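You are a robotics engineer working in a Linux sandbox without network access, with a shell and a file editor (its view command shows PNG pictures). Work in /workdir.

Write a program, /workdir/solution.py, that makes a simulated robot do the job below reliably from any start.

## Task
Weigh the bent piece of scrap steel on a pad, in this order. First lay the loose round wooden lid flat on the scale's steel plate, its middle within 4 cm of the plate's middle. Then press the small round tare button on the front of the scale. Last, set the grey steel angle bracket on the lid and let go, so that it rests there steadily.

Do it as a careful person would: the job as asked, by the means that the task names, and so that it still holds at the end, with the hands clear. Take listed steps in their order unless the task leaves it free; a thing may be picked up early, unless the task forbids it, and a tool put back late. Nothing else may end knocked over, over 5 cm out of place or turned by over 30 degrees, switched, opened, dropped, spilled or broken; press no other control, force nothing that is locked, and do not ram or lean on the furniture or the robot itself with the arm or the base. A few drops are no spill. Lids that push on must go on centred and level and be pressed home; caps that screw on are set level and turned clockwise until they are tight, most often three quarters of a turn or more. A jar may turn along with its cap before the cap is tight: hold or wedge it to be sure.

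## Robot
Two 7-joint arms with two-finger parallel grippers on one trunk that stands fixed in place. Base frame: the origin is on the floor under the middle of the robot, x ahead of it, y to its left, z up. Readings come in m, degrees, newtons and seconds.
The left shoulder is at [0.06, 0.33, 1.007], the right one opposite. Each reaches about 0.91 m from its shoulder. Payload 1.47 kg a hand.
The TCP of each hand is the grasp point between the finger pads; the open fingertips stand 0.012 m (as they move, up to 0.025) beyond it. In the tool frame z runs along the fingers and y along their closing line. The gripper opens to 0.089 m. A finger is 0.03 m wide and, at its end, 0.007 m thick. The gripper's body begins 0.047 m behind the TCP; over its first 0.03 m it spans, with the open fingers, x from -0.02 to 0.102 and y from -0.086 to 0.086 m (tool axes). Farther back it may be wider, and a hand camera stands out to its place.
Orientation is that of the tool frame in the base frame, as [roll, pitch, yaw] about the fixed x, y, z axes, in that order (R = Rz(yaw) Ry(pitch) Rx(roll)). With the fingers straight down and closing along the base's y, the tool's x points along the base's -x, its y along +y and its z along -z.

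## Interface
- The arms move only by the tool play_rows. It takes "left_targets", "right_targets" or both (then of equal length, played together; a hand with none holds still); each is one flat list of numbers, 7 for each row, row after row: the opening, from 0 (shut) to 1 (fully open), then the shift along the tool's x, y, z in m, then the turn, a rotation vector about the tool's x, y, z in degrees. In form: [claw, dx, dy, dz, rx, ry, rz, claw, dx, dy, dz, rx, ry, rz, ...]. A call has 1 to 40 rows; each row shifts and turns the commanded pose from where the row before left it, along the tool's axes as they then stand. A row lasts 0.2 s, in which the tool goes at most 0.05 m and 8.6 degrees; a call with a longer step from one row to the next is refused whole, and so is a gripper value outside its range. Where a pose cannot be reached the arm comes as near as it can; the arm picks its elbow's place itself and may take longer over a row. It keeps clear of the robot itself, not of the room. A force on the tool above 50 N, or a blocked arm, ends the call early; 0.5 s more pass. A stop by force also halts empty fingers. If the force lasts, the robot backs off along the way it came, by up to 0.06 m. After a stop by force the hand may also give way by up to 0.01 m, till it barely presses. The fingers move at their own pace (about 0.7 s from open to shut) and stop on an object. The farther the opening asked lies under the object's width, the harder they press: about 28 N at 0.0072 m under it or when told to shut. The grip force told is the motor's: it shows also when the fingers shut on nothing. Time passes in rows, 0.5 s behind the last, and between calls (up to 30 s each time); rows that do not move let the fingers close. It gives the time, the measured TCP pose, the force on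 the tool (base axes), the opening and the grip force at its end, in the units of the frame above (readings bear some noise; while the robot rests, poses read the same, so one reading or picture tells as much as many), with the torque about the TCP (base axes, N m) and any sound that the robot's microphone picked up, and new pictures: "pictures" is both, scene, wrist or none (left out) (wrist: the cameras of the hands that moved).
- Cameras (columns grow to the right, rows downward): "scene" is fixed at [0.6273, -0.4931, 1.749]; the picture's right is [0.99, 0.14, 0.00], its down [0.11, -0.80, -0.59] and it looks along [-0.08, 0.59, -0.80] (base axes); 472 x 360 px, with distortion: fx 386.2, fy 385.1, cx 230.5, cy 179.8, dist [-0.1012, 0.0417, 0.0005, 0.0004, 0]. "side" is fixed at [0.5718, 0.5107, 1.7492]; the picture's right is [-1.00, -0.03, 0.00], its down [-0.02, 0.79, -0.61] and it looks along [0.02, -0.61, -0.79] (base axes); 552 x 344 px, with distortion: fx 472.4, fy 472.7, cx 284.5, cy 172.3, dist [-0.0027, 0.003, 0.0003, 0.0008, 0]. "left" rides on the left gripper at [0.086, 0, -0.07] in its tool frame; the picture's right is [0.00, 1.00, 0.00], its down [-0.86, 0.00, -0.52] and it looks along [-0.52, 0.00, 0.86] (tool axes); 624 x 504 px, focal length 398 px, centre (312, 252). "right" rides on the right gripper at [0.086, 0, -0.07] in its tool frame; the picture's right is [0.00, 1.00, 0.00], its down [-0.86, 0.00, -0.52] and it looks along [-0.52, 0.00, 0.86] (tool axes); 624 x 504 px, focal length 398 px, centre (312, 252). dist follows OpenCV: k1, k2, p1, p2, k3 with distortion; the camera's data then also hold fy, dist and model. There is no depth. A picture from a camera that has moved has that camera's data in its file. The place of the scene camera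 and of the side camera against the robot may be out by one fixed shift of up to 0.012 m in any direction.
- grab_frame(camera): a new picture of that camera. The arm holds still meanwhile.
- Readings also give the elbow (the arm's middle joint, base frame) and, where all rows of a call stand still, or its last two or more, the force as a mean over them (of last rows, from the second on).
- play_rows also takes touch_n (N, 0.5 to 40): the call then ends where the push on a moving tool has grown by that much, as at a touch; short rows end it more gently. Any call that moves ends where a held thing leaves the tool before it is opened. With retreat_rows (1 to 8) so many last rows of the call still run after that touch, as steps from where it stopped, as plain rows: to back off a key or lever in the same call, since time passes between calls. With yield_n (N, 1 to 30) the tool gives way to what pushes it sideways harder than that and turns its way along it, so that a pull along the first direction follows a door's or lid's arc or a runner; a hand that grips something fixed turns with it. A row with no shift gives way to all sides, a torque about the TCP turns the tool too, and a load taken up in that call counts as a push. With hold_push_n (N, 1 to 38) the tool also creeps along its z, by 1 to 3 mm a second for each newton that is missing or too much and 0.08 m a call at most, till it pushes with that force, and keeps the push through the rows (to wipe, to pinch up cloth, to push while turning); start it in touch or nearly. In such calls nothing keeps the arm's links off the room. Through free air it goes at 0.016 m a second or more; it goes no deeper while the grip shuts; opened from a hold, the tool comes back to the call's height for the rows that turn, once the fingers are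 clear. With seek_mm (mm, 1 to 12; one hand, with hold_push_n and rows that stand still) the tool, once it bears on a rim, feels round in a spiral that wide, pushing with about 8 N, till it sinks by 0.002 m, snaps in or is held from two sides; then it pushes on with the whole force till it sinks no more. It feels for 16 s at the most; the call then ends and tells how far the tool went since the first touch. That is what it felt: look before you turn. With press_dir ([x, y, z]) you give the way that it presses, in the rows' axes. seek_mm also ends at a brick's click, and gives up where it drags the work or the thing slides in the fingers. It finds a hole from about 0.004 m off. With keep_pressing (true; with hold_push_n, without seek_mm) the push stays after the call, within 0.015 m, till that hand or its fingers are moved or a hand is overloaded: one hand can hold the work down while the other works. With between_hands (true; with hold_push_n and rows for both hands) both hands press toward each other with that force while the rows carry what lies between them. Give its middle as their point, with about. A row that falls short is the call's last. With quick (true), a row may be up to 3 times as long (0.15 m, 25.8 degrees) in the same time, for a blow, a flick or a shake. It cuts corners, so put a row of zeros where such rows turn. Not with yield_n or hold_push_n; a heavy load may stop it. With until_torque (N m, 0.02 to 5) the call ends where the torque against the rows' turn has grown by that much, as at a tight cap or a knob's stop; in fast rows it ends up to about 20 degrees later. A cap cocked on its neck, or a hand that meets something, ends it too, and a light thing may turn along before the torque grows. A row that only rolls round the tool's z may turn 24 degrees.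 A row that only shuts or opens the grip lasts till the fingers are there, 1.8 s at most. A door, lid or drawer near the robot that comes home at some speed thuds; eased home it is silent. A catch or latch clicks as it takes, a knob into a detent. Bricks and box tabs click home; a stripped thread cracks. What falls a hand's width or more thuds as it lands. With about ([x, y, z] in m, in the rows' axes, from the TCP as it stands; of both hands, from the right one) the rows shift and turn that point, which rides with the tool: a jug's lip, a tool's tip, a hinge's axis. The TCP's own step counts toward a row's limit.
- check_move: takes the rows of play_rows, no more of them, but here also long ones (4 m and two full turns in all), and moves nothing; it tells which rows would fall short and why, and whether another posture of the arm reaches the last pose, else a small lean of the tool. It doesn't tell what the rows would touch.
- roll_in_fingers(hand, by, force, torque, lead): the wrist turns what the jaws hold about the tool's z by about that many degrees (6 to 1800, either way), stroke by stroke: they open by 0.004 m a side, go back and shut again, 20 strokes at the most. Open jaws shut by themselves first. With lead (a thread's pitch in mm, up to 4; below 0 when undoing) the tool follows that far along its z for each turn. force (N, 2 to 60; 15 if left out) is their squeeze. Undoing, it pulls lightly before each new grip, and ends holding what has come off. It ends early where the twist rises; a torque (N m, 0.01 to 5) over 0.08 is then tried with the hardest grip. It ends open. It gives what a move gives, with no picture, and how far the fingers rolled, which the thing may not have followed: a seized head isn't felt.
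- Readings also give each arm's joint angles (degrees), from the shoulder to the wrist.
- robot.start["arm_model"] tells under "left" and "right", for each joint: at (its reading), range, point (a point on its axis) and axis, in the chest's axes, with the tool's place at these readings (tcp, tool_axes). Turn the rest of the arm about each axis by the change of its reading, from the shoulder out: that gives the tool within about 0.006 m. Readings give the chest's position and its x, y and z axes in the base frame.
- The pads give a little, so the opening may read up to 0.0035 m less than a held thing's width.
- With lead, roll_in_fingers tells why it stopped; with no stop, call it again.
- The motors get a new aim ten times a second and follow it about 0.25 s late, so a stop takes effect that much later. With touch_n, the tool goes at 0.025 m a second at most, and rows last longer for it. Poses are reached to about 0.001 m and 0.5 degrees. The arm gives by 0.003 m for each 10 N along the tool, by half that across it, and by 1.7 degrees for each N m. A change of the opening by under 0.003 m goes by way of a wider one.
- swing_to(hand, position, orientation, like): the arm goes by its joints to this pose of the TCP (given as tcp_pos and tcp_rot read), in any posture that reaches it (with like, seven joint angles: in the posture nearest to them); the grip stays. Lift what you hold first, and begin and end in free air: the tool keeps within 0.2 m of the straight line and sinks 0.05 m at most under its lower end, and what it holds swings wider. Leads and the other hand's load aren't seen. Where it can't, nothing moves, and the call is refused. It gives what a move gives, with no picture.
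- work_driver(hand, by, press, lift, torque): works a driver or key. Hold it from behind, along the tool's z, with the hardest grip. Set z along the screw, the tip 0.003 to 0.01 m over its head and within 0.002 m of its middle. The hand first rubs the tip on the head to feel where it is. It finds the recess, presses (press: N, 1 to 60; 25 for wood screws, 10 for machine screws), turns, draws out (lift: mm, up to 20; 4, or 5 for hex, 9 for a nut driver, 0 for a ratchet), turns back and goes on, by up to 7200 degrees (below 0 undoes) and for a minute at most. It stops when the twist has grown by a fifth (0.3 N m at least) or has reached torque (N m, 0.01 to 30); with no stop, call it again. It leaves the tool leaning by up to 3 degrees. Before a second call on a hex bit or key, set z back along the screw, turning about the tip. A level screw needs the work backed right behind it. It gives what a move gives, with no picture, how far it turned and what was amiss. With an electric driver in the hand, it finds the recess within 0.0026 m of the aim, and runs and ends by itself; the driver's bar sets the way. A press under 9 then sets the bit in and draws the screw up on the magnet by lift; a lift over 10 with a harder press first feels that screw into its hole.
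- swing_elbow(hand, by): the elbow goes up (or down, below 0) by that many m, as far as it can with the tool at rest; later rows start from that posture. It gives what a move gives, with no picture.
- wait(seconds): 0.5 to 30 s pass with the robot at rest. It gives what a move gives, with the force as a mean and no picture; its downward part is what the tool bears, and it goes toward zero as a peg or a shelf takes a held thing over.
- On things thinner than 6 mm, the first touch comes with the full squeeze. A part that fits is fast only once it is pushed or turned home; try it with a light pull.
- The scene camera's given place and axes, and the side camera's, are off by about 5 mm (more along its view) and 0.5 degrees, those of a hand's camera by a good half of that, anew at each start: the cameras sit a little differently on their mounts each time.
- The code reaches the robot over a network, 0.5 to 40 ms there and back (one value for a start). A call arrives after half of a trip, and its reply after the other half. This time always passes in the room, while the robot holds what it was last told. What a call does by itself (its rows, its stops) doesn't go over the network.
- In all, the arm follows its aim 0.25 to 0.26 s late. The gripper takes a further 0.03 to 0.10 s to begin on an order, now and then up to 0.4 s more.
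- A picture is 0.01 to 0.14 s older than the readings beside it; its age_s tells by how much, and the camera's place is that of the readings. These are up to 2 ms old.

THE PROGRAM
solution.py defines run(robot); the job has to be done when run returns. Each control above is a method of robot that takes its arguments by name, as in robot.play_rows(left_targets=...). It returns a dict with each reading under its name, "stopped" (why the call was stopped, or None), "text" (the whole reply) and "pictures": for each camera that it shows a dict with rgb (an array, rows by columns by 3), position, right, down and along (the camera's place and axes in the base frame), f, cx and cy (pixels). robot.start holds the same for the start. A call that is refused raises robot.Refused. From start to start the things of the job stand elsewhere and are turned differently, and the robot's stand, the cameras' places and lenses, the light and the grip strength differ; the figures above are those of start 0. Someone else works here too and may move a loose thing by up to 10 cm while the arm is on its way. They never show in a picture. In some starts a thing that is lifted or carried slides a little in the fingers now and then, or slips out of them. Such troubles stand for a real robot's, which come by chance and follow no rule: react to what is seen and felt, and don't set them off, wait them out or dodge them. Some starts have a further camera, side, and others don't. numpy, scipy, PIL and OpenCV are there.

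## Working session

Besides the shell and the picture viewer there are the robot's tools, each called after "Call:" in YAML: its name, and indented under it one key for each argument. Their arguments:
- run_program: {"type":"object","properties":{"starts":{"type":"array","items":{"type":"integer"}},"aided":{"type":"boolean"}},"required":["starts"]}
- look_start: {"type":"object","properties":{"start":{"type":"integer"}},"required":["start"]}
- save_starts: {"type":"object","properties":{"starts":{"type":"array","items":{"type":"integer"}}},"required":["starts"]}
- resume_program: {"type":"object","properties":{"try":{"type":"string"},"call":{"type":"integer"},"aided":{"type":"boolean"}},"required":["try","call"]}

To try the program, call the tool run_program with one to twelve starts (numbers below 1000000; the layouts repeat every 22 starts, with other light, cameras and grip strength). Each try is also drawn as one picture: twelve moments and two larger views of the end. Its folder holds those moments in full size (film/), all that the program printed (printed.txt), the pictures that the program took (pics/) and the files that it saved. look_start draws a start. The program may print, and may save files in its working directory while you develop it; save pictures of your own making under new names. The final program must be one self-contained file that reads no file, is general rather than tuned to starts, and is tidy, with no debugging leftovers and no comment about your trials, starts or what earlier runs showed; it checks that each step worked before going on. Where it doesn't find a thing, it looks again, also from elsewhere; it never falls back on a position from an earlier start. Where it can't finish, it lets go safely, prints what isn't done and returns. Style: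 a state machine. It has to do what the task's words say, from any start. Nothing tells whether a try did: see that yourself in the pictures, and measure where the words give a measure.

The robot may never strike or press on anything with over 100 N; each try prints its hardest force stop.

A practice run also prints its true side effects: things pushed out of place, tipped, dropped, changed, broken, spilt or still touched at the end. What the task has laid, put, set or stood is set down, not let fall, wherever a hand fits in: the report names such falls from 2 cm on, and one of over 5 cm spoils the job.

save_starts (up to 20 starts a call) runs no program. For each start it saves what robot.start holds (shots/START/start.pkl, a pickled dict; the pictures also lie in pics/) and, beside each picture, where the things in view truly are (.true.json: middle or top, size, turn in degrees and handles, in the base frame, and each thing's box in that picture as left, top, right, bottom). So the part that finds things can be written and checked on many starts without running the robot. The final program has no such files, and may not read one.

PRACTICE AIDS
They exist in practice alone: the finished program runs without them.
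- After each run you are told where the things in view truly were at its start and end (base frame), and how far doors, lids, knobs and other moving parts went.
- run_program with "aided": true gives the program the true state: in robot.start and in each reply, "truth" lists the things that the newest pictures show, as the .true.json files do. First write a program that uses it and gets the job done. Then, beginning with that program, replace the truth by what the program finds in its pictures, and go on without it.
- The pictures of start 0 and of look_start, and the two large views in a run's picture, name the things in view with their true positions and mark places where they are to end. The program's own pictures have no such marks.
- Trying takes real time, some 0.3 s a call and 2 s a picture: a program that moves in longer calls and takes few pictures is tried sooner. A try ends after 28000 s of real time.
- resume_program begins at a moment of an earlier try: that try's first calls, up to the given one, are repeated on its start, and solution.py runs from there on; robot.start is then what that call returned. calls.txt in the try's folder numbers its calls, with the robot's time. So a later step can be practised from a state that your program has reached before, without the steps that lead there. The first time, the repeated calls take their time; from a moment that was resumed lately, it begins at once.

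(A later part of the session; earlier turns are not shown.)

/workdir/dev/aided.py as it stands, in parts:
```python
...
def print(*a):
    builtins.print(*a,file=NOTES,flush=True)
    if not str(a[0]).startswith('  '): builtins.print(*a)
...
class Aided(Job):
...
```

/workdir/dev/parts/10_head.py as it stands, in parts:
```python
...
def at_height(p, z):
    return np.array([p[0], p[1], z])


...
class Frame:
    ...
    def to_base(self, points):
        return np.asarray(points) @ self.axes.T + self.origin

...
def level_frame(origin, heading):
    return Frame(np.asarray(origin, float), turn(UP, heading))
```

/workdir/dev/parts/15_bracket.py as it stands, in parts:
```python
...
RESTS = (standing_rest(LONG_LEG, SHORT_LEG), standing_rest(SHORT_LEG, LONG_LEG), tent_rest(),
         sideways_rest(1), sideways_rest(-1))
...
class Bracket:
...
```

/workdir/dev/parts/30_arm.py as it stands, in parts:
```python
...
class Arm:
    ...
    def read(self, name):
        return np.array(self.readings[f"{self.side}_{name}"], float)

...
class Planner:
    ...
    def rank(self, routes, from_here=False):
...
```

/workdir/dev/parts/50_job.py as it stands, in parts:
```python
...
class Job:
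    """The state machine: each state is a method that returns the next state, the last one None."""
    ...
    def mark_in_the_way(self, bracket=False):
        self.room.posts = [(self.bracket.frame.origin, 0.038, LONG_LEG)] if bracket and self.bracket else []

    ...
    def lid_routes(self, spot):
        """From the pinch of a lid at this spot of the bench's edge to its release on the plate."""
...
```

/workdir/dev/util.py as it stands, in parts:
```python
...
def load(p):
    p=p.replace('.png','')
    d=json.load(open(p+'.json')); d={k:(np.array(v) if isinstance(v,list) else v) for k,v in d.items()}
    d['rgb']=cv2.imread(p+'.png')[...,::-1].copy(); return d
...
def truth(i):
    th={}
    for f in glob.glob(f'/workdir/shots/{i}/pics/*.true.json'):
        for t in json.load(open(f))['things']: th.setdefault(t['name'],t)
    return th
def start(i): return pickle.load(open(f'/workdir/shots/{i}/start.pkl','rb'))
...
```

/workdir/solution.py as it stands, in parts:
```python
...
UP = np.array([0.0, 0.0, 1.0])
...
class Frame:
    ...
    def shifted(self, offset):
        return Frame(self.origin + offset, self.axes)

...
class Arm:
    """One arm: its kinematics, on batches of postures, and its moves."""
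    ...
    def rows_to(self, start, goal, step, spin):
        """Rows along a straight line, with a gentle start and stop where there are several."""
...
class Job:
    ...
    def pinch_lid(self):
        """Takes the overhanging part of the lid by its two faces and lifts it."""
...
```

Call:
run_program:
  starts: [110,111,112,113,114,115,116,117,118,119,120]
  aided: true

```text
start 110: the program ran to its end; ended at 190 s after 168 calls; force stops 0; side effects: none; picture: runs/012_start110/film.png
truly, at the start (base frame, m): lid middle [0.51, -0.15, 0.913], turned 90.0 degrees; sample scale pan top [0.83, 0.07, 1.005], turned -90.0 degrees; sample scale tare button middle [0.666, 0.01, 0.964], slid to -0.0 (shut 0.0, open 0.002); steel angle bracket middle [0.502, 0.115, 0.922], turned 34.0 degrees; sponge middle [0.49, 0.0, 0.916]
truly, at the end (base frame, m): lid middle [0.732, 0.099, 1.018], turned 90.0 degrees; sample scale pan top [0.83, 0.07, 1.005], turned -90.0 degrees; sample scale tare button middle [0.666, 0.01, 0.964], slid to -0.0 (shut 0.0, open 0.002); steel angle bracket middle [0.502, 0.115, 0.922], turned 34.0 degrees; sample scale middle [0.81, 0.07, 1.11], turned -90.0 degrees; spray bottle trigger middle [0.93, -0.163, 1.125], turned to -0.0 degrees (shut 0.0, open 20.0); sponge middle [0.49, 0.0, 0.916]; rubber stamp middle [0.73, -0.22, 0.939], turned -90.0 degrees; spray bottle middle [0.93, -0.2, 1.035], turned -90.0 degrees
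truly, parts that move: sample scale tare button slides from 0 (shut) to 2 (open) mm: -0 at the start, -0 to -0 on the way, -0 at the end; spray bottle trigger turns from 0 (shut) to 20 (open) degrees: -0 at the start, -0 to -0 on the way, -0 at the end; left sample bench drawer slides from 0 (shut) to 415 (open) mm: 0 at the start, 0 to 0 on the way, 0 at the end
centre_lid: no hand can get there
centre_lid: no hand can get there
centre_lid: no hand can get there
centre_lid: no hand can get there
centre_lid: no hand can get there
centre_lid: no hand can get there
centre_lid: no hand can get there
centre_lid: no hand can get there
centre_lid: no hand can get there
centre_lid: no hand can get there
centre_lid: no hand can get there
Not done: laying the lid in the plate's middle; pressing tare; setting the bracket on the lid.
cpu 29

start 111: the program ran to its end; ended at 211 s after 152 calls; force stops 0; side effects: none; picture: runs/012_start111/film.png
truly, at the start (base frame, m): lid middle [0.46, -0.25, 0.913], turned 90.0 degrees; sample scale pan top [0.78, -0.03, 1.005], turned -90.0 degrees; sample scale tare button middle [0.616, -0.09, 0.964], slid to -0.0 (shut 0.0, open 0.002); steel angle bracket middle [0.486, 0.056, 0.922], turned -126.0 degrees; sponge middle [0.44, -0.1, 0.916]; batch ticket middle [0.45, -0.4, 0.9], turned -94.0 degrees
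truly, at the end (base frame, m): lid middle [0.778, -0.028, 1.018], turned 89.0 degrees; sample scale pan top [0.78, -0.03, 1.005], turned -90.0 degrees; sample scale tare button middle [0.616, -0.09, 0.964], slid to -0.0 (shut 0.0, open 0.002); steel angle bracket middle [0.778, -0.028, 1.053], turned -92.0 degrees; lid middle [0.62, -0.64, 1.09], turned -180.0 degrees
truly, parts that move: sample scale tare button slides from 0 (shut) to 2 (open) mm: -0 at the start, -0 to 1.3 on the way, -0 at the end; spray bottle trigger turns from 0 (shut) to 20 (open) degrees: -0 at the start, -0 to -0 on the way, -0 at the end; left sample bench drawer slides from 0 (shut) to 415 (open) mm: 0 at the start, 0 to 0 on the way, 0 at the end
Done: the lid is on the plate, the scale is tared and the bracket rests on the lid.
cpu 22

start 112: the program ran to its end; ended at 222 s after 153 calls; force stops 0; side effects: none; picture: runs/012_start112/film.png
truly, at the start (base frame, m): lid middle [0.46, -0.15, 0.913], turned 90.0 degrees; sample scale pan top [0.78, 0.07, 1.005], turned -90.0 degrees; sample scale tare button middle [0.616, 0.01, 0.964], slid to -0.0 (shut 0.0, open 0.002); steel angle bracket middle [0.362, -0.044, 0.922], turned -103.0 degrees; batch ticket middle [0.45, -0.3, 0.9], turned -94.0 degrees; sponge middle [0.44, 0.0, 0.916]; rubber stamp middle [0.68, -0.22, 0.939], turned -90.0 degrees
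truly, at the end (base frame, m): lid middle [0.778, 0.071, 1.018], turned 89.0 degrees; sample scale pan top [0.78, 0.07, 1.005], turned -90.0 degrees; sample scale tare button middle [0.616, 0.01, 0.964], slid to -0.0 (shut 0.0, open 0.002); steel angle bracket middle [0.778, 0.07, 1.053], turned -135.0 degrees; lid middle [0.62, -0.54, 1.09], turned -180.0 degrees
truly, parts that move: sample scale tare button slides from 0 (shut) to 2 (open) mm: -0 at the start, -0 to 1.4 on the way, -0 at the end; spray bottle trigger turns from 0 (shut) to 20 (open) degrees: -0 at the start, -0 to -0 on the way, -0 at the end; left sample bench drawer slides from 0 (shut) to 415 (open) mm: 0 at the start, 0 to 0 on the way, 0 at the end
Done: the lid is on the plate, the scale is tared and the bracket rests on the lid.
cpu 25

start 113: the program ran to its end; ended at 216 s after 150 calls; force stops 0; side effects: none; picture: runs/012_start113/film.png
truly, at the start (base frame, m): lid middle [0.537, 0.255, 0.913], turned 135.0 degrees; sample scale pan top [0.608, 0.636, 1.005], turned -45.0 degrees; sample scale tare button middle [0.535, 0.478, 0.964], slid to -0.0 (shut 0.0, open 0.002); steel angle bracket middle [0.265, 0.392, 0.922], turned 164.0 degrees; sponge middle [0.417, 0.346, 0.916]; batch ticket middle [0.636, 0.141, 0.9], turned -49.0 degrees
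truly, at the end (base frame, m): lid middle [0.609, 0.638, 1.018], turned 122.0 degrees; sample scale pan top [0.608, 0.636, 1.005], turned -45.0 degrees; sample scale tare button middle [0.535, 0.478, 0.964], slid to -0.0 (shut 0.0, open 0.002); steel angle bracket middle [0.608, 0.638, 1.053], turned -86.0 degrees
truly, parts that move: sample scale tare button slides from 0 (shut) to 2 (open) mm: -0 at the start, -0 to 1.3 on the way, -0 at the end; spray bottle trigger turns from 0 (shut) to 20 (open) degrees: -0 at the start, -0 to -0 on the way, -0 at the end; left sample bench drawer slides from 0 (shut) to 415 (open) mm: 0 at the start, 0 to 0 on the way, 0 at the end
Done: the lid is on the plate, the scale is tared and the bracket rests on the lid.
cpu 22

start 114: the program ran to its end; ended at 203 s after 181 calls; force stops 0; side effects: none; picture: runs/012_start114/film.png
truly, at the start (base frame, m): lid middle [0.51, -0.2, 0.913], turned 90.0 degrees; sample scale pan top [0.83, 0.02, 1.005], turned -90.0 degrees; sample scale tare button middle [0.666, -0.04, 0.964], slid to -0.0 (shut 0.0, open 0.002); steel angle bracket middle [0.507, 0.172, 0.922], turned -81.0 degrees; sponge middle [0.49, -0.05, 0.916]; batch ticket middle [0.5, -0.35, 0.9], turned -94.0 degrees
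truly, at the end (base frame, m): lid middle [0.731, 0.049, 1.018], turned 90.0 degrees; sample scale pan top [0.83, 0.02, 1.005], turned -90.0 degrees; sample scale tare button middle [0.666, -0.04, 0.964], slid to -0.0 (shut 0.0, open 0.002); steel angle bracket middle [0.507, 0.172, 0.922], turned -81.0 degrees; sample scale middle [0.81, 0.02, 1.11], turned -90.0 degrees; spray bottle trigger middle [0.93, -0.213, 1.125], turned to -0.0 degrees (shut 0.0, open 20.0); sponge middle [0.49, -0.05, 0.916]; rubber stamp middle [0.73, -0.27, 0.939], turned -90.0 degrees; spray bottle middle [0.93, -0.25, 1.035], turned -90.0 degrees
truly, parts that move: sample scale tare button slides from 0 (shut) to 2 (open) mm: -0 at the start, -0 to -0 on the way, -0 at the end; spray bottle trigger turns from 0 (shut) to 20 (open) degrees: -0 at the start, -0 to -0 on the way, -0 at the end; left sample bench drawer slides from 0 (shut) to 415 (open) mm: 0 at the start, 0 to 0 on the way, 0 at the end
enter it found no way there; nothing moved
enter it found no way there; nothing moved
pinch_lid: the left arm fell short of its aim
enter it found no way there; nothing moved
centre_lid: no hand can get there
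centre_lid: no hand can get there
centre_lid: no hand can get there
centre_lid: no hand can get there
centre_lid: no hand can get there
centre_lid: no hand can get there
centre_lid: no hand can get there
centre_lid: no hand can get there
centre_lid: no hand can get there
centre_lid: no hand can get there
Not done: laying the lid in the plate's middle; pressing tare; setting the bracket on the lid.
cpu 31

start 115: the program ran to its end; ended at 189 s after 170 calls; force stops 0; side effects: none; picture: runs/012_start115/film.png
truly, at the start (base frame, m): lid middle [0.51, -0.2, 0.913], turned 90.0 degrees; sample scale pan top [0.83, 0.02, 1.005], turned -90.0 degrees; sample scale tare button middle [0.666, -0.04, 0.964], slid to -0.0 (shut 0.0, open 0.002); steel angle bracket middle [0.523, 0.115, 0.922], turned -5.0 degrees; sponge middle [0.49, -0.05, 0.916]; batch ticket middle [0.5, -0.35, 0.9], turned -94.0 degrees
truly, at the end (base frame, m): lid middle [0.731, 0.05, 1.018], turned 90.0 degrees; sample scale pan top [0.83, 0.02, 1.005], turned -90.0 degrees; sample scale tare button middle [0.666, -0.04, 0.964], slid to -0.0 (shut 0.0, open 0.002); steel angle bracket middle [0.523, 0.115, 0.922], turned -5.0 degrees; sample scale middle [0.81, 0.02, 1.11], turned -90.0 degrees; spray bottle trigger middle [0.93, -0.213, 1.125], turned to -0.0 degrees (shut 0.0, open 20.0); sponge middle [0.49, -0.05, 0.916]; rubber stamp middle [0.73, -0.27, 0.939], turned -90.0 degrees; spray bottle middle [0.93, -0.25, 1.035], turned -90.0 degrees
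truly, parts that move: sample scale tare button slides from 0 (shut) to 2 (open) mm: -0 at the start, -0 to -0 on the way, -0 at the end; spray bottle trigger turns from 0 (shut) to 20 (open) degrees: -0 at the start, -0 to -0 on the way, -0 at the end; left sample bench drawer slides from 0 (shut) to 415 (open) mm: 0 at the start, 0 to 0 on the way, 0 at the end
centre_lid: no hand can get there
centre_lid: no hand can get there
centre_lid: no hand can get there
centre_lid: no hand can get there
centre_lid: no hand can get there
centre_lid: no hand can get there
centre_lid: no hand can get there
centre_lid: no hand can get there
centre_lid: no hand can get there
centre_lid: no hand can get there
centre_lid: no hand can get there
Not done: laying the lid in the plate's middle; pressing tare; setting the bracket on the lid.
cpu 28

start 116: the program ran to its end; ended at 215 s after 152 calls; force stops 0; side effects: none; picture: runs/012_start116/film.png
truly, at the start (base frame, m): lid middle [0.46, -0.25, 0.913], turned 90.0 degrees; sample scale pan top [0.78, -0.03, 1.005], turned -90.0 degrees; sample scale tare button middle [0.616, -0.09, 0.964], slid to -0.0 (shut 0.0, open 0.002); steel angle bracket middle [0.494, 0.007, 0.922], turned 43.0 degrees; sponge middle [0.44, -0.1, 0.916]; batch ticket middle [0.45, -0.4, 0.9], turned -94.0 degrees
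truly, at the end (base frame, m): lid middle [0.78, -0.029, 1.018], turned 88.0 degrees; sample scale pan top [0.78, -0.03, 1.005], turned -90.0 degrees; sample scale tare button middle [0.616, -0.09, 0.964], slid to -0.0 (shut 0.0, open 0.002); steel angle bracket middle [0.78, -0.028, 1.053], turned 113.0 degrees; lid middle [0.62, -0.64, 1.09], turned -180.0 degrees
truly, parts that move: sample scale tare button slides from 0 (shut) to 2 (open) mm: -0 at the start, -0 to 1.4 on the way, -0 at the end; spray bottle trigger turns from 0 (shut) to 20 (open) degrees: -0 at the start, -0 to -0 on the way, -0 at the end; left sample bench drawer slides from 0 (shut) to 415 (open) mm: 0 at the start, 0 to 0 on the way, 0 at the end
Done: the lid is on the plate, the scale is tared and the bracket rests on the lid.
cpu 23

start 117: the program ran to its end; ended at 229 s after 152 calls; force stops 0; side effects: none; picture: runs/012_start117/film.png
truly, at the start (base frame, m): lid middle [0.31, -0.1, 0.913], turned 90.0 degrees; sample scale pan top [0.63, 0.12, 1.005], turned -90.0 degrees; sample scale tare button middle [0.466, 0.06, 0.964], slid to -0.0 (shut 0.0, open 0.002); steel angle bracket middle [0.255, 0.166, 0.922], turned -162.0 degrees; sponge middle [0.29, 0.05, 0.916]; rubber stamp middle [0.53, -0.17, 0.939], turned -90.0 degrees; batch ticket middle [0.3, -0.25, 0.9], turned -94.0 degrees; sample scale middle [0.61, 0.12, 1.11], turned -90.0 degrees; ink pad middle [0.51, -0.31, 0.908], turned -90.0 degrees; spray bottle trigger middle [0.73, -0.113, 1.125], turned to -0.0 degrees (shut 0.0, open 20.0); lid middle [0.47, -0.49, 1.09], turned -180.0 degrees; spray bottle middle [0.73, -0.15, 1.035], turned -90.0 degrees; sample jar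 middle [0.679, -0.317, 0.982], turned -130.0 degrees; deionised water jug middle [0.47, -0.49, 0.999], turned -180.0 degrees
truly, at the end (base frame, m): lid middle [0.627, 0.121, 1.018], turned 86.0 degrees; sample scale pan top [0.63, 0.12, 1.005], turned -90.0 degrees; sample scale tare button middle [0.466, 0.06, 0.964], slid to -0.0 (shut 0.0, open 0.002); steel angle bracket middle [0.627, 0.121, 1.053], turned 104.0 degrees; lid middle [0.47, -0.49, 1.09], turned -180.0 degrees; measuring jug middle [0.33, -0.67, 0.972], turned -70.0 degrees; deionised water jug middle [0.47, -0.49, 0.999], turned -180.0 degrees
truly, parts that move: sample scale tare button slides from 0 (shut) to 2 (open) mm: -0 at the start, -0 to 1.3 on the way, -0 at the end; spray bottle trigger turns from 0 (shut) to 20 (open) degrees: -0 at the start, -0 to -0 on the way, -0 at the end; left sample bench drawer slides from 0 (shut) to 415 (open) mm: 0 at the start, 0 to 0 on the way, 0 at the end
enter there is no free way for the right arm
Done: the lid is on the plate, the scale is tared and the bracket rests on the lid.
cpu 31

start 118: the program ran to its end; ended at 184 s after 167 calls; force stops 0; side effects: none; picture: runs/012_start118/film.png
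truly, at the start (base frame, m): lid middle [0.51, -0.15, 0.913], turned 90.0 degrees; sample scale pan top [0.83, 0.07, 1.005], turned -90.0 degrees; sample scale tare button middle [0.666, 0.01, 0.964], slid to -0.0 (shut 0.0, open 0.002); steel angle bracket middle [0.465, 0.198, 0.922], turned 168.0 degrees; sponge middle [0.49, 0.0, 0.916]; batch ticket middle [0.5, -0.3, 0.9], turned -94.0 degrees
truly, at the end (base frame, m): lid middle [0.734, 0.1, 1.018], turned 90.0 degrees; sample scale pan top [0.83, 0.07, 1.005], turned -90.0 degrees; sample scale tare button middle [0.666, 0.01, 0.964], slid to -0.0 (shut 0.0, open 0.002); steel angle bracket middle [0.465, 0.198, 0.922], turned 168.0 degrees; sample scale middle [0.81, 0.07, 1.11], turned -90.0 degrees; spray bottle trigger middle [0.93, -0.163, 1.125], turned to -0.0 degrees (shut 0.0, open 20.0); sponge middle [0.49, 0.0, 0.916]; rubber stamp middle [0.73, -0.22, 0.939], turned -90.0 degrees; spray bottle middle [0.93, -0.2, 1.035], turned -90.0 degrees
truly, parts that move: sample scale tare button slides from 0 (shut) to 2 (open) mm: -0 at the start, -0 to -0 on the way, -0 at the end; spray bottle trigger turns from 0 (shut) to 20 (open) degrees: -0 at the start, -0 to -0 on the way, -0 at the end; left sample bench drawer slides from 0 (shut) to 415 (open) mm: 0 at the start, 0 to 0 on the way, 0 at the end
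centre_lid: no hand can get there
centre_lid: no hand can get there
centre_lid: no hand can get there
centre_lid: no hand can get there
centre_lid: no hand can get there
centre_lid: no hand can get there
centre_lid: no hand can get there
centre_lid: no hand can get there
centre_lid: no hand can get there
centre_lid: no hand can get there
centre_lid: no hand can get there
Not done: laying the lid in the plate's middle; pressing tare; setting the bracket on the lid.
cpu 29

start 119: the program ran to its end; ended at 183 s after 167 calls; force stops 0; side effects: none; picture: runs/012_start119/film.png
truly, at the start (base frame, m): lid middle [0.56, -0.15, 0.913], turned 90.0 degrees; sample scale pan top [0.88, 0.07, 1.005], turned -90.0 degrees; sample scale tare button middle [0.716, 0.01, 0.964], slid to -0.0 (shut 0.0, open 0.002); steel angle bracket middle [0.624, 0.094, 0.922], turned 98.0 degrees; sponge middle [0.54, 0.0, 0.916]
truly, at the end (base frame, m): lid middle [0.781, 0.102, 1.018], turned 91.0 degrees; sample scale pan top [0.88, 0.07, 1.005], turned -90.0 degrees; sample scale tare button middle [0.716, 0.01, 0.964], slid to -0.0 (shut 0.0, open 0.002); steel angle bracket middle [0.624, 0.094, 0.922], turned 98.0 degrees; sample scale middle [0.86, 0.07, 1.11], turned -90.0 degrees; sponge middle [0.54, 0.0, 0.916]; spray bottle trigger middle [0.98, -0.163, 1.125], turned to -0.0 degrees (shut 0.0, open 20.0); rubber stamp middle [0.78, -0.22, 0.939], turned -90.0 degrees
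truly, parts that move: sample scale tare button slides from 0 (shut) to 2 (open) mm: -0 at the start, -0 to -0 on the way, -0 at the end; spray bottle trigger turns from 0 (shut) to 20 (open) degrees: -0 at the start, -0 to -0 on the way, -0 at the end; left sample bench drawer slides from 0 (shut) to 415 (open) mm: 0 at the start, 0 to 0 on the way, 0 at the end
centre_lid: no hand can get there
centre_lid: no hand can get there
centre_lid: no hand can get there
centre_lid: no hand can get there
centre_lid: no hand can get there
centre_lid: no hand can get there
centre_lid: no hand can get there
centre_lid: no hand can get there
centre_lid: no hand can get there
centre_lid: no hand can get there
centre_lid: no hand can get there
Not done: laying the lid in the plate's middle; pressing tare; setting the bracket on the lid.
cpu 24

start 120: the program ran to its end; ended at 183 s after 168 calls; force stops 0; side effects: none; picture: runs/012_start120/film.png
truly, at the start (base frame, m): lid middle [0.51, -0.15, 0.913], turned 90.0 degrees; sample scale pan top [0.83, 0.07, 1.005], turned -90.0 degrees; sample scale tare button middle [0.666, 0.01, 0.964], slid to -0.0 (shut 0.0, open 0.002); steel angle bracket middle [0.553, 0.155, 0.922], turned -16.0 degrees; sponge middle [0.49, 0.0, 0.916]
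truly, at the end (base frame, m): lid middle [0.732, 0.101, 1.018], turned 91.0 degrees; sample scale pan top [0.83, 0.07, 1.005], turned -90.0 degrees; sample scale tare button middle [0.666, 0.01, 0.964], slid to -0.0 (shut 0.0, open 0.002); steel angle bracket middle [0.553, 0.155, 0.922], turned -16.0 degrees; sample scale middle [0.81, 0.07, 1.11], turned -90.0 degrees; spray bottle trigger middle [0.93, -0.163, 1.125], turned to -0.0 degrees (shut 0.0, open 20.0); sponge middle [0.49, 0.0, 0.916]; rubber stamp middle [0.73, -0.22, 0.939], turned -90.0 degrees; spray bottle middle [0.93, -0.2, 1.035], turned -90.0 degrees
truly, parts that move: sample scale tare button slides from 0 (shut) to 2 (open) mm: -0 at the start, -0 to -0 on the way, -0 at the end; spray bottle trigger turns from 0 (shut) to 20 (open) degrees: -0 at the start, -0 to -0 on the way, -0 at the end; left sample bench drawer slides from 0 (shut) to 415 (open) mm: 0 at the start, 0 to 0 on the way, 0 at the end
centre_lid: no hand can get there
centre_lid: no hand can get there
centre_lid: no hand can get there
centre_lid: no hand can get there
centre_lid: no hand can get there
centre_lid: no hand can get there
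centre_lid: no hand can get there
centre_lid: no hand can get there
centre_lid: no hand can get there
centre_lid: no hand can get there
centre_lid: no hand can get there
Not done: laying the lid in the plate's middle; pressing tare; setting the bracket on the lid.
cpu 28
```

```bash
cd /workdir; mkdir -p dev/data; for d in runs/011* runs/012*; do cp $d/log.pkl dev/data/$(basename $d).pkl; done; du -sh dev/data; for d in runs/012*; do echo $d; grep -E "pinched|lifted|over|laid|gripped|near|placed" $d/notes.txt | sed -E 's/F=\[[^]]*\] err=\[[^]]*\]//; s/ (lid|steel) \[[^]]*\]/ \1/g' | awk '{printf "%s | ", $0} END{print ""}' | sed -E 's/t=[0-9.]+ //g; s/ +/ /g; s/inhand//g; s/(left|right) //g; s/yaw [-0-9.]+//g' | cut -c1-620; done; grep -v "^  lid" runs/012_start114/notes.txt | head -22 | cut -c1-200
```

```text
188M	dev/data
runs/012_start110
 pinched o=0.0252 lid tilt 0   [ 1. -0. 50.] | lifted o=0.0252 lid tilt 0   [ 1. -0. 50.] | over o=0.0252 lid tilt 10   [ 1. 1. 50.] | laid o=0.0252 lid tilt 10   [ 1. -0. 50.] | 
runs/012_start111
 pinched o=0.0257 lid tilt 1   [25. -1. 50.] | lifted o=0.0257 lid tilt 1   [24. -0. 50.] | over o=0.0257 lid tilt 11   [25. -0. 50.] | laid o=0.0252 lid tilt 10   [25. 0. 50.] | gripped o=0.0026 steel tilt 0   [ -4. -29. 16.] | lifted o=0.0026 steel tilt 0   [ -3. -29. 16.] | near o=0.0026 lid tilt 0   [-26. -21. 78.] steel tilt 0   [ -4. -28. 15.] | placed o=0.0026 lid tilt 0   [-28. -28. 40.] steel tilt 0   [ -3. -28. 15.] | 
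runs/012_start112
 pinched o=0.025 lid tilt 0   [ 0. -1. 51.] steel tilt 0   [105. 8. 58.] | lifted o=0.025 lid tilt 0   [ 0. -0. 50.] | over o=0.025 lid tilt 10   [ 0. -1. 50.] | laid o=0.025 lid tilt 10   [-1. 0. 51.] | gripped o=0.0027 steel tilt 0   [ -4. -28. 17.] | lifted o=0.0027 steel tilt 0   [ -5. -29. 16.] | near o=0.0027 lid tilt 0   [-37. -55. 69.] steel tilt 0   [ -4. -29. 17.] | placed o=0.0027 lid tilt 0   [-29. -29. 41.] steel tilt 0   [ -4. -29. 16.] | 
runs/012_start113
 pinched o=0.0258 lid tilt 1   [ 0. 1. 52.] | lifted o=0.0258 lid tilt 1   [ 1. 1. 52.] | over o=0.0253 lid tilt 11   [ 0. 0. 52.] | laid o=0.0253 lid tilt 10   [ 0. 0. 52.] | gripped o=0.0023 steel tilt 0   [ -3. -29. 15.] | lifted o=0.0023 steel tilt 0   [ -2. -29. 14.] | near o=0.0023 lid tilt 0   [-10. -44. 80.] steel tilt 0   [ -2. -28. 15.] | placed o=0.0023 lid tilt 0   [-20. -29. 45.] steel tilt 0   [ -3. -29. 15.] | 
runs/012_start114
 pinched o=0.0252 lid tilt 1   [-6. 0. 52.] | lifted o=0.0252 lid tilt 1   [-5. 0. 52.] | over o=0.0252 lid tilt 10   [-6. 1. 52.] | laid o=0.0252 lid tilt 10   [-5. 0. 53.] | 
runs/012_start115
 pinched o=0.0252 lid tilt 1   [-7. 1. 51.] | lifted o=0.0252 lid tilt 0   [-7. 1. 51.] | over o=0.0252 lid tilt 11   [-6. 0. 52.] | laid o=0.0252 lid tilt 10   [-6. -0. 52.] | 
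runs/012_start116
 pinched o=0.0255 lid tilt 1   [24. 0. 50.] | lifted o=0.0255 lid tilt 0   [25. -1. 50.] | over o=0.0255 lid tilt 10   [25. 0. 50.] | laid o=0.0254 lid tilt 10   [25. 0. 50.] | gripped o=0.0022 steel tilt 0   [-3. 28. 15.] | lifted o=0.0022 steel tilt 0   [-3. 29. 15.] | near o=0.0022 lid tilt 0   [-28. 45. 76.] steel tilt 3   [-6. 28. 18.] | placed o=0.0022 lid tilt 0   [-31. 30. 43.] steel tilt 3   [-6. 28. 18.] | 
runs/012_start117
 pinched o=0.0257 lid tilt 1   [-0. -1. 52.] | lifted o=0.0257 lid tilt 1   [-0. -1. 51.] | over o=0.0257 lid tilt 11   [ 0. -1. 51.] | laid o=0.025 lid tilt 10   [-1. -0. 51.] | gripped o=0.0024 steel tilt 0   [-3. 29. 15.] | lifted o=0.0024 steel tilt 0   [-4. 28. 16.] | near o=0.0024 lid tilt 0   [-28. 40. 78.] steel tilt 2   [-6. 29. 17.] | placed o=0.0024 lid tilt 0   [-30. 29. 42.] steel tilt 2   [-5. 29. 16.] | 
runs/012_start118
 pinched o=0.0255 lid tilt 1   [14. -1. 51.] | lifted o=0.0255 lid tilt 1   [14. -1. 52.] | over o=0.0255 lid tilt 11   [14. -0. 51.] | laid o=0.0251 lid tilt 10   [15. 0. 54.] | 
runs/012_start119
 pinched o=0.0253 lid tilt 1   [-1. 1. 50.] | lifted o=0.0253 lid tilt 1   [-0. 1. 50.] | over o=0.0253 lid tilt 10   [-1. 1. 52.] | laid o=0.0253 lid tilt 10   [-1. -0. 51.] | 
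runs/012_start120
 pinched o=0.0252 lid tilt 1   [-1. 1. 49.] | lifted o=0.0252 lid tilt 1   [-1. 0. 48.] | over o=0.0252 lid tilt 10   [-1. 0. 49.] | laid o=0.0256 lid tilt 9   [-1. 0. 49.] | 
  bracket [0.507, 0.172, 0.922] -81.0 0 t 23.3
  on lid t=43.7 left o=0.0201 F=[0.1 0.4 0.5] err=[0. 0. 0.] 
  slid t=50.6 left o=0.0201 F=[ 0.2 -0.2  0.1] err=[0. 0. 0.] 
enter it found no way there; nothing moved
enter it found no way there; nothing moved
pinch_lid: the left arm fell short of its aim
  trouble t=68.7 left o=0.0495 F=[ 0.5  0.  -0.6] err=[0. 0. 0.] 
enter it found no way there; nothing moved
  stand_off t=93.1 left o=0.0496 F=[ 0.6 -1.1 -0.3] err=[-0. -0. -1.] lid [0.404, -0.2, 0.913] tilt 0 yaw 90.0 inhand [-14.  -0.  94.] 
  felt edge t=98.0 left o=0.0496 F=[-0.6 -0.2  0.4] err=[0. 0. 0.] lid [0.404, -0.2, 0.913] tilt 0 yaw 90.0 inhand [-6.  0. 49.] 
  pinched t=101.8 left o=0.0252 F=[0.2 0.9 0.1] err=[0. 1. 0.] lid [0.404, -0.2, 0.913] tilt 1 yaw 90.0 inhand [-6.  0. 52.] 
  lifted t=106.8 left o=0.0252 F=[-0.1  0.  -0.7] err=[0. 1. 1.] lid [0.454, -0.201, 1.044] tilt 1 yaw 90.0 inhand [-5.  0. 52.] 
  over t=112.2 left o=0.0252 F=[-0.3 -0.4 -0.7] err=[ 0. -1.  2.] lid [0.734, 0.048, 1.047] tilt 10 yaw 90.0 inhand [-6.  1. 52.] 
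  laid t=116.0 left o=0.0252 F=[0.8 0.1 0.9] err=[0. 0. 0.] lid [0.735, 0.048, 1.025] tilt 10 yaw 90.0 inhand [-5.  0. 53.] 
centre_lid: no hand can get there
  trouble t=131.4 left o=0.0886 F=[-0.2  0.4  0.2] err=[0. 1. 0.] 
centre_lid: no hand can get there
  trouble t=138.6 left o=0.0886 F=[ 0.5  0.  -0.7] err=[-1.  1.  1.] 
centre_lid: no hand can get there
  trouble t=146.3 left o=0.0886 F=[-0.1  0.7  0.3] err=[-1.  0. -1.] 
centre_lid: no hand can get there
  trouble t=154.1 left o=0.0886 F=[ 1.  -0.2  0. ] err=[-1. -1.  1.] 
```

```bash
cd /workdir; sed -n '28,62p' runs/012_start114/calls.txt | tr '\n' ';'; cat > dev/off.py <<'E'
from util import *
import time,glob as _g
for f in sorted(_g.glob('/workdir/dev/parts/*.py')): exec(open(f).read())
class FR:
    class Refused(Exception): pass
class Sponge:
    def __init__(s,c): s.c=np.array(c)
    def sample(s,p): return np.linalg.norm(p[...,:2]-s.c[:2],axis=-1)-0.045
def setup(i):
    s=start(i); th=truth(i); r=FR(); r.start=s; job=Job(r)
    hd=th['sample scale pan']['yaw']+90; scale=level_frame(th['sample scale pan']['top'],hd)
    job.room.edge=level_frame(scale.to_base([-0.45,-0.22,-0.105]),hd); job.room.scale=scale
    job.room.clutter=Sponge(th['sponge']['centre'])
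    job.lid=at_height(th['lid']['centre'],0.9); b=th['steel angle bracket']
    job.bracket=Bracket(level_frame(at_height(b['centre'],0.9),b['yaw']),RESTS[0])
    for a in job.arms: job.readings[a.side+'_joint angles']=np.degrees(a.parked)
    return job
def logs(name):
    L=pickle.load(open(name,'rb'))
    for e in L: e['pic']['rgb']=cv2.imdecode(e['png'],1)[...,::-1].copy()
    return L
E
cd dev; cat > t4.py <<'E'
from off import *
job=setup(4); job.mark_in_the_way(True)
for e in logs('data/012_start114.pkl')[:14]: print(e['t'],e['state'],e['tag'],e['pose'][0],Rotation.from_matrix(e['pose'][1]).as_euler('xyz',degrees=True).round())
for c,r,q in job.planner.rank(job.lid_routes(np.array([0.404,-0.2,0.9])))[:8]: print(round(c,2),r.arm.side,r.poses[0].origin,r.poses[0].axes[:,2],r.poses[0].axes[:,0],np.degrees(q).round())
E
python3 t4.py 2>&1 | grep -v -i warn
```

```text
28 35.4 s check_move;29 37.4 s play_rows;30 38.4 s wait;31 38.4 s grab_frame;32 39.8 s play_rows;33 41.3 s play_rows;34 43.7 s play_rows;35 49.1 s play_rows;36 50.6 s play_rows;37 52.5 s play_rows;38 54.9 s swing_to;39 54.9 s check_move;40 56.6 s play_rows;41 57.6 s wait;42 57.7 s grab_frame;43 59.6 s play_rows;44 60.7 s wait;45 60.7 s grab_frame;46 65.3 s swing_to;47 66.5 s swing_to;48 67.9 s swing_to;49 68.0 s check_move;50 68.7 s play_rows;51 69.7 s wait;52 69.8 s grab_frame;53 72.1 s play_rows;54 75.4 s swing_to;55 77.4 s swing_to;56 77.4 s check_move;57 79.0 s play_rows;58 80.0 s wait;59 80.0 s grab_frame;60 82.0 s play_rows;61 83.0 s wait;62 83.0 s grab_frame;7.8 survey/look_at  [ 0.4056 -0.1743  1.2553] [-180.  -31.   56.]
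11.2 survey/look_at  [ 0.5728 -0.2861  1.2549] [-180.  -31.   56.]
19.9 survey/look_at  [0.6411 0.1182 1.2704] [-180.  -31.  -29.]
23.3 survey/look_at  [ 0.5524 -0.0446  1.2705] [-180.  -31.  -29.]
26.8 find_lid/search/look_at  [ 0.5391 -0.1265  1.1159] [180. -31. -50.]
29.9 find_lid/search/look_at  [ 0.4326 -0.2177  1.1147] [180. -31. -50.]
37.4 slide_lid_to_edge/slide_lid  [ 0.5197 -0.2021  0.9942] [180. -25. -50.]
56.6 find_lid/search/look_at  [ 0.4417 -0.13    1.1158] [180. -31. -57.]
59.6 find_lid/search/look_at  [ 0.3236 -0.207   1.1147] [180. -31. -57.]
68.7 recover trouble [ 0.3094 -0.1974  1.1142] [ -90.    0. -100.]
79.0 find_lid/search/look_at  [ 0.4427 -0.1304  1.1164] [180. -31. -57.]
82.0 find_lid/search/look_at  [ 0.324  -0.2074  1.1156] [180. -31. -57.]
93.1 pinch_lid stand_off [ 0.3094 -0.1978  0.9127] [ -90.   -0. -100.]
98.0 pinch_lid felt edge [ 0.3546 -0.1978  0.9135] [ -90.   -0. -100.]
0.92 left [ 0.3098 -0.1977  1.1135] [ 0.9848 -0.1736 -0.    ] [-0.1736 -0.9848  0.    ] [  25.   23.   72.  116. -110.   98.   32.]
0.93 left [ 0.3098 -0.1977  1.1135] [ 0.9848 -0.1736 -0.    ] [-0.1736 -0.9848  0.    ] [  23.   25.   75.  117. -112.  100.   31.]
0.95 left [ 0.3098 -0.1977  1.1135] [ 0.9848 -0.1736 -0.    ] [-0.1736 -0.9848  0.    ] [  21.   30.   80.  117. -116.  104.   29.]
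0.95 left [ 0.3098 -0.1977  1.1135] [ 0.9848 -0.1736 -0.    ] [-0.1736 -0.9848  0.    ] [  64.   10.   25.  116. -100.   83.   35.]
1.03 left [ 0.3098 -0.1977  1.1135] [ 0.9848 -0.1736 -0.    ] [0.1736 0.9848 0.    ] [  25.   23.   72.  116. -110.   98. -148.]
1.04 left [ 0.3084 -0.1956  1.1135] [ 0.9397 -0.342  -0.    ] [-0.342  -0.9397  0.    ] [   5.   42.   96.  127. -131.  104.   23.]
1.11 left [ 0.3098 -0.1977  1.1135] [ 0.9848 -0.1736 -0.    ] [-0.1736 -0.9848  0.    ] [ 89.   9.  -2. 115. -97.  80.  35.]
1.12 left [ 0.3098 -0.1977  1.1135] [ 0.9848 -0.1736 -0.    ] [0.1736 0.9848 0.    ] [  76.    9.   13.  116.  -98.   82. -145.]
```

View /workdir/runs/012_start114/film.png

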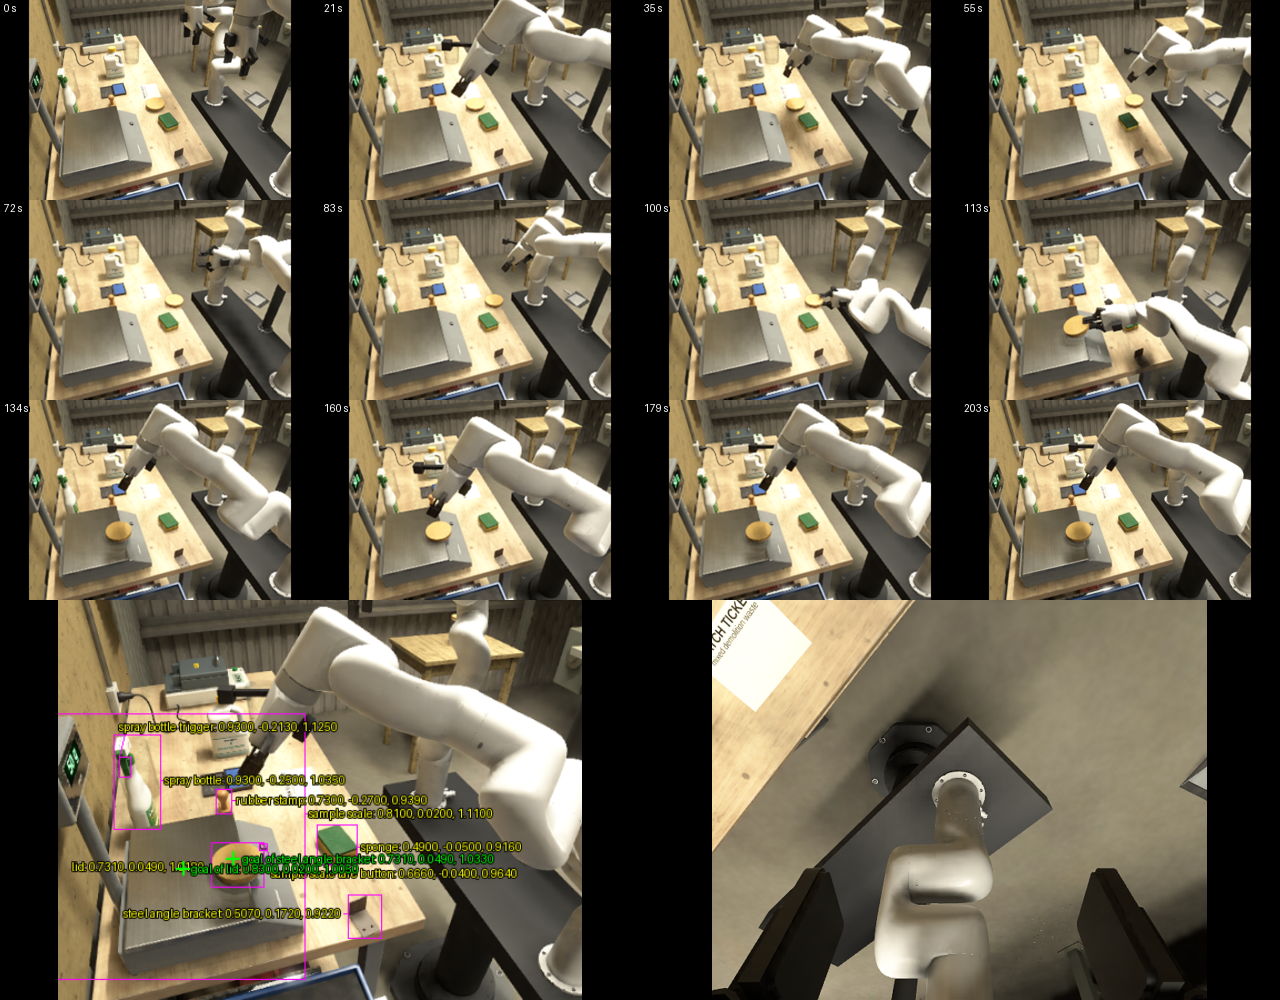

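```bash
cd /workdir/dev; cat > e7.py <<'E'


def run(robot):
    np.set_printoptions(precision=4, suppress=True, linewidth=160)
    rd=dict(robot.start); print(list(rd)); print(rd['left_joint angles'],rd['left_tcp_pos'],rd['stopped'])
    a=Arm(robot,'left',rd); a.grip=0.05
    rows=a.rows_to(a.aim,a.aim.shifted(-0.2*UP),0.03,6)
    print(robot.check_move(left_targets=np.array(rows).ravel().tolist())['text'])
    r=robot.play_rows(left_targets=np.array(rows).ravel().tolist()); print(r['stopped']); print(r['text'][:700])
E
cat parts/*.py e7.py > ../solution.py
```

```text
(no output)
```

Call:
resume_program:
  try: "012_start114"
  call: 48
  aided: true

```text
start 114: the program ran to its end; ended at 71 s after 2 calls; force stops 0; side effects: none; picture: runs/013_start114/film.png
truly, at the start (base frame, m): lid middle [0.51, -0.2, 0.913], turned 90.0 degrees; sample scale pan top [0.83, 0.02, 1.005], turned -90.0 degrees; sample scale tare button middle [0.666, -0.04, 0.964], slid to -0.0 (shut 0.0, open 0.002); steel angle bracket middle [0.507, 0.172, 0.922], turned -81.0 degrees; sponge middle [0.49, -0.05, 0.916]; batch ticket middle [0.5, -0.35, 0.9], turned -94.0 degrees
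truly, at the end (base frame, m): lid middle [0.405, -0.2, 0.913], turned 90.0 degrees; sample scale pan top [0.83, 0.02, 1.005], turned -90.0 degrees; sample scale tare button middle [0.666, -0.04, 0.964], slid to -0.0 (shut 0.0, open 0.002); steel angle bracket middle [0.507, 0.172, 0.922], turned -81.0 degrees; sponge middle [0.49, -0.05, 0.916]; batch ticket middle [0.5, -0.35, 0.9], turned -94.0 degrees; left sample bench drawer middle [0.578, -0.221, 0.778], slid to 0.0 (shut 0.0, open 0.415); rubber stamp middle [0.73, -0.27, 0.939], turned -90.0 degrees; ink pad middle [0.71, -0.41, 0.908], turned -90.0 degrees
truly, parts that move: sample scale tare button slides from 0 (shut) to 2 (open) mm: -0 at the start, -0 to -0 on the way, -0 at the end; spray bottle trigger turns from 0 (shut) to 20 (open) degrees: -0 at the start, -0 to -0 on the way, -0 at the end; left sample bench drawer slides from 0 (shut) to 415 (open) mm: 0 at the start, 0 to 0 on the way, 0 at the end
['stopped', 'text', 't', 'left_tcp_pos', 'left_tcp_rot', 'left_wrist_force', 'left_wrist_torque', 'left_opening', 'left_grasp_force', 'left_joint angles', 'left_elbow', 'right_tcp_pos', 'right_tcp_rot', 'right_wrist_force', 'right_wrist_torque', 'right_opening', 'right_grasp_force', 'right_joint angles', 'right_elbow', 'chest position', 'chest axes', 'truth', 'pictures', 'arm_model']
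[27.6, 20.2, 68.1, 116.1, -108.5, 95.5, 32.0] [0.3097, -0.1977, 1.114] None
every row is in reach
None
t: 70.6
left_tcp_pos: [0.3118, -0.1977, 0.9135]
left_tcp_rot: [-89.9, -0.1, -100.0]
left_wrist_force: [0.6, -0.9, 0.2]
left_wrist_torque: [0.03, -0.02, 0.01]
left_opening: 0.0497
left_grasp_force: 0.1
left_joint angles: [31.4, 61.2, 66.5, 120.2, -138.5, 123.1, 40.5]
left_elbow: [0.2614, 0.1515, 1.1303]
right_tcp_pos: [0.26, -0.53, 1.3271]
right_tcp_rot: [-179.9, 0.0, -44.8]
right_wrist_force: [0.3, 0.4, -0.2]
right_wrist_torque: [0.05, -0.02, 0.0]
right_opening: 0.0886
right_grasp_force: 0.1
right_joint angles: [-44.6, -13.6, -0.4, 66.1, 0.1, 127.5, -0.1]
right_elbow: [0.0466, -0.3171, 1.3036]
left joints allow a turn about the tool's z of: [230.0, -160.0]
chest position: [0.0, 0.0002, 1.007
```

```bash
cd /workdir/dev; cat > e7.py <<'E'


class Spy:
    def __init__(s,r): s.r=r; s.start=r.start; s.Refused=r.Refused
    def __getattr__(s,n):
        def f(**k):
            a={x:(np.round(y,3).tolist() if not x.endswith('targets') else len(y)//7) if isinstance(y,list) else y for x,y in k.items()}
            try: o=getattr(s.r,n)(**k)
            except s.Refused as e: print(n,a,'REFUSED',e); raise
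            print(n,a,'->',o.get('t'),o.get('stopped'),o.get('left_tcp_pos'),o.get('left_joint angles'),[l for l in o['text'].split('\n') if not l.startswith(('left_','right_','chest','t:','left j','right j'))]); return o
        return f
def run(robot):
    job=Aided(Spy(robot)); scale=level_frame([0.83,0.02,1.005],0)
    job.room.edge=level_frame(scale.to_base([-0.45,-0.22,-0.105]),0); job.room.scale=scale; job.room.clutter=Sponge([0.49,-0.05,0.916])
    job.bracket=Bracket(level_frame([0.507,0.172,0.8995],-81),RESTS[0]); job.lid=np.array([0.404,-0.2,0.9005]); job.arm=job.arms[0]
    job.note=lambda *a,**k: 1/0
    try: job.pinch_lid()
    except Exception as e: print(repr(e))
E
cat parts/*.py aided.py e7.py > ../solution.py
```

```text
(no output)
```

Call:
resume_program:
  try: "012_start114"
  call: 44
  aided: true

```text
start 114: the program ran to its end; ended at 71 s after 5 calls; force stops 0; side effects: none; picture: runs/014_start114/film.png
truly, at the start (base frame, m): lid middle [0.51, -0.2, 0.913], turned 90.0 degrees; sample scale pan top [0.83, 0.02, 1.005], turned -90.0 degrees; sample scale tare button middle [0.666, -0.04, 0.964], slid to -0.0 (shut 0.0, open 0.002); steel angle bracket middle [0.507, 0.172, 0.922], turned -81.0 degrees; sponge middle [0.49, -0.05, 0.916]; batch ticket middle [0.5, -0.35, 0.9], turned -94.0 degrees
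truly, at the end (base frame, m): lid middle [0.405, -0.2, 0.913], turned 90.0 degrees; sample scale pan top [0.83, 0.02, 1.005], turned -90.0 degrees; sample scale tare button middle [0.666, -0.04, 0.964], slid to -0.0 (shut 0.0, open 0.002); steel angle bracket middle [0.507, 0.172, 0.922], turned -81.0 degrees; sponge middle [0.49, -0.05, 0.916]; batch ticket middle [0.5, -0.35, 0.9], turned -94.0 degrees; left sample bench drawer middle [0.578, -0.221, 0.778], slid to 0.0 (shut 0.0, open 0.415); rubber stamp middle [0.73, -0.27, 0.939], turned -90.0 degrees; ink pad middle [0.71, -0.41, 0.908], turned -90.0 degrees
truly, parts that move: sample scale tare button slides from 0 (shut) to 2 (open) mm: -0 at the start, -0 to -0 on the way, -0 at the end; spray bottle trigger turns from 0 (shut) to 20 (open) degrees: -0 at the start, -0 to -0 on the way, -0 at the end; left sample bench drawer slides from 0 (shut) to 415 (open) mm: 0 at the start, 0 to 0 on the way, 0 at the end
swing_to {'hand': 'left', 'position': [0.334, -0.224, 1.179], 'orientation': [-126.337, -26.309, -101.803], 'like': [44.815, -0.91, 27.381, 104.832, -57.023, 42.493, 16.403]} -> 65.2 None [0.3341, -0.224, 1.1791] [41.0, -1.0, 31.2, 104.7, -56.7, 42.6, 16.0] []
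swing_to {'hand': 'left', 'position': [0.334, -0.198, 1.11], 'orientation': [-112.593, -7.423, -98.898], 'like': [47.121, 5.066, 34.237, 110.186, -78.942, 64.069, 25.207]} -> 66.4 None [0.3336, -0.1978, 1.11] [46.2, 5.0, 35.2, 110.2, -78.9, 64.1, 25.2] []
swing_to {'hand': 'left', 'position': [0.31, -0.198, 1.114], 'orientation': [-90.0, -0.0, -100.0], 'like': [53.242, 11.131, 37.274, 115.672, -101.184, 85.539, 34.413]} -> 67.5 None [0.3095, -0.1979, 1.1141] [54.0, 11.0, 36.5, 115.6, -100.9, 85.4, 34.4] []
check_move {'left_targets': 10} -> None None None None ['every row is in reach']
play_rows {'left_targets': 9} -> 71.0 None [0.3109, -0.1976, 0.913] [32.0, 60.2, 65.8, 120.1, -137.2, 122.4, 41.1] []
ZeroDivisionError('division by zero')
```

```bash
cd /workdir/dev; python3 - <<'E'
s=open('e7.py').read()
s=s[:s.index('def run')].replace("print(n,a","print('  ',n,a")
open('spy.py','w').write(s)
open('e7.py','w').write(s+'''def run(robot):
    job=Aided(Spy(robot))
    job.recover=lambda: None
    job.lay_lid=lambda: None
    job.run()
''')
E
cat parts/*.py aided.py e7.py > ../solution.py
```

```text
(no output)
```

Call:
run_program:
  starts: [114]
  aided: true

```text
start 114: the program ran to its end; ended at 86 s after 60 calls; force stops 0; side effects: jar/cap is still touched; picture: runs/015_start114/film.png
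truly, at the start (base frame, m): lid middle [0.51, -0.2, 0.913], turned 90.0 degrees; sample scale pan top [0.83, 0.02, 1.005], turned -90.0 degrees; sample scale tare button middle [0.666, -0.04, 0.964], slid to -0.0 (shut 0.0, open 0.002); steel angle bracket middle [0.507, 0.172, 0.922], turned -81.0 degrees; sponge middle [0.49, -0.05, 0.916]; batch ticket middle [0.5, -0.35, 0.9], turned -94.0 degrees
truly, at the end (base frame, m): lid middle [0.454, -0.2, 1.045], turned 89.0 degrees; sample scale pan top [0.83, 0.02, 1.005], turned -90.0 degrees; sample scale tare button middle [0.666, -0.04, 0.964], slid to -0.0 (shut 0.0, open 0.002); steel angle bracket middle [0.507, 0.172, 0.922], turned -81.0 degrees; sponge middle [0.49, -0.05, 0.916]; batch ticket middle [0.5, -0.35, 0.9], turned -94.0 degrees; left sample bench drawer middle [0.578, -0.221, 0.778], slid to 0.0 (shut 0.0, open 0.415); rubber stamp middle [0.73, -0.27, 0.939], turned -90.0 degrees; ink pad middle [0.71, -0.41, 0.908], turned -90.0 degrees
truly, parts that move: sample scale tare button slides from 0 (shut) to 2 (open) mm: -0 at the start, -0 to -0 on the way, -0 at the end; spray bottle trigger turns from 0 (shut) to 20 (open) degrees: -0 at the start, -0 to -0 on the way, -0 at the end; left sample bench drawer slides from 0 (shut) to 415 (open) mm: 0 at the start, 0 to 0 on the way, 0 at the end
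```

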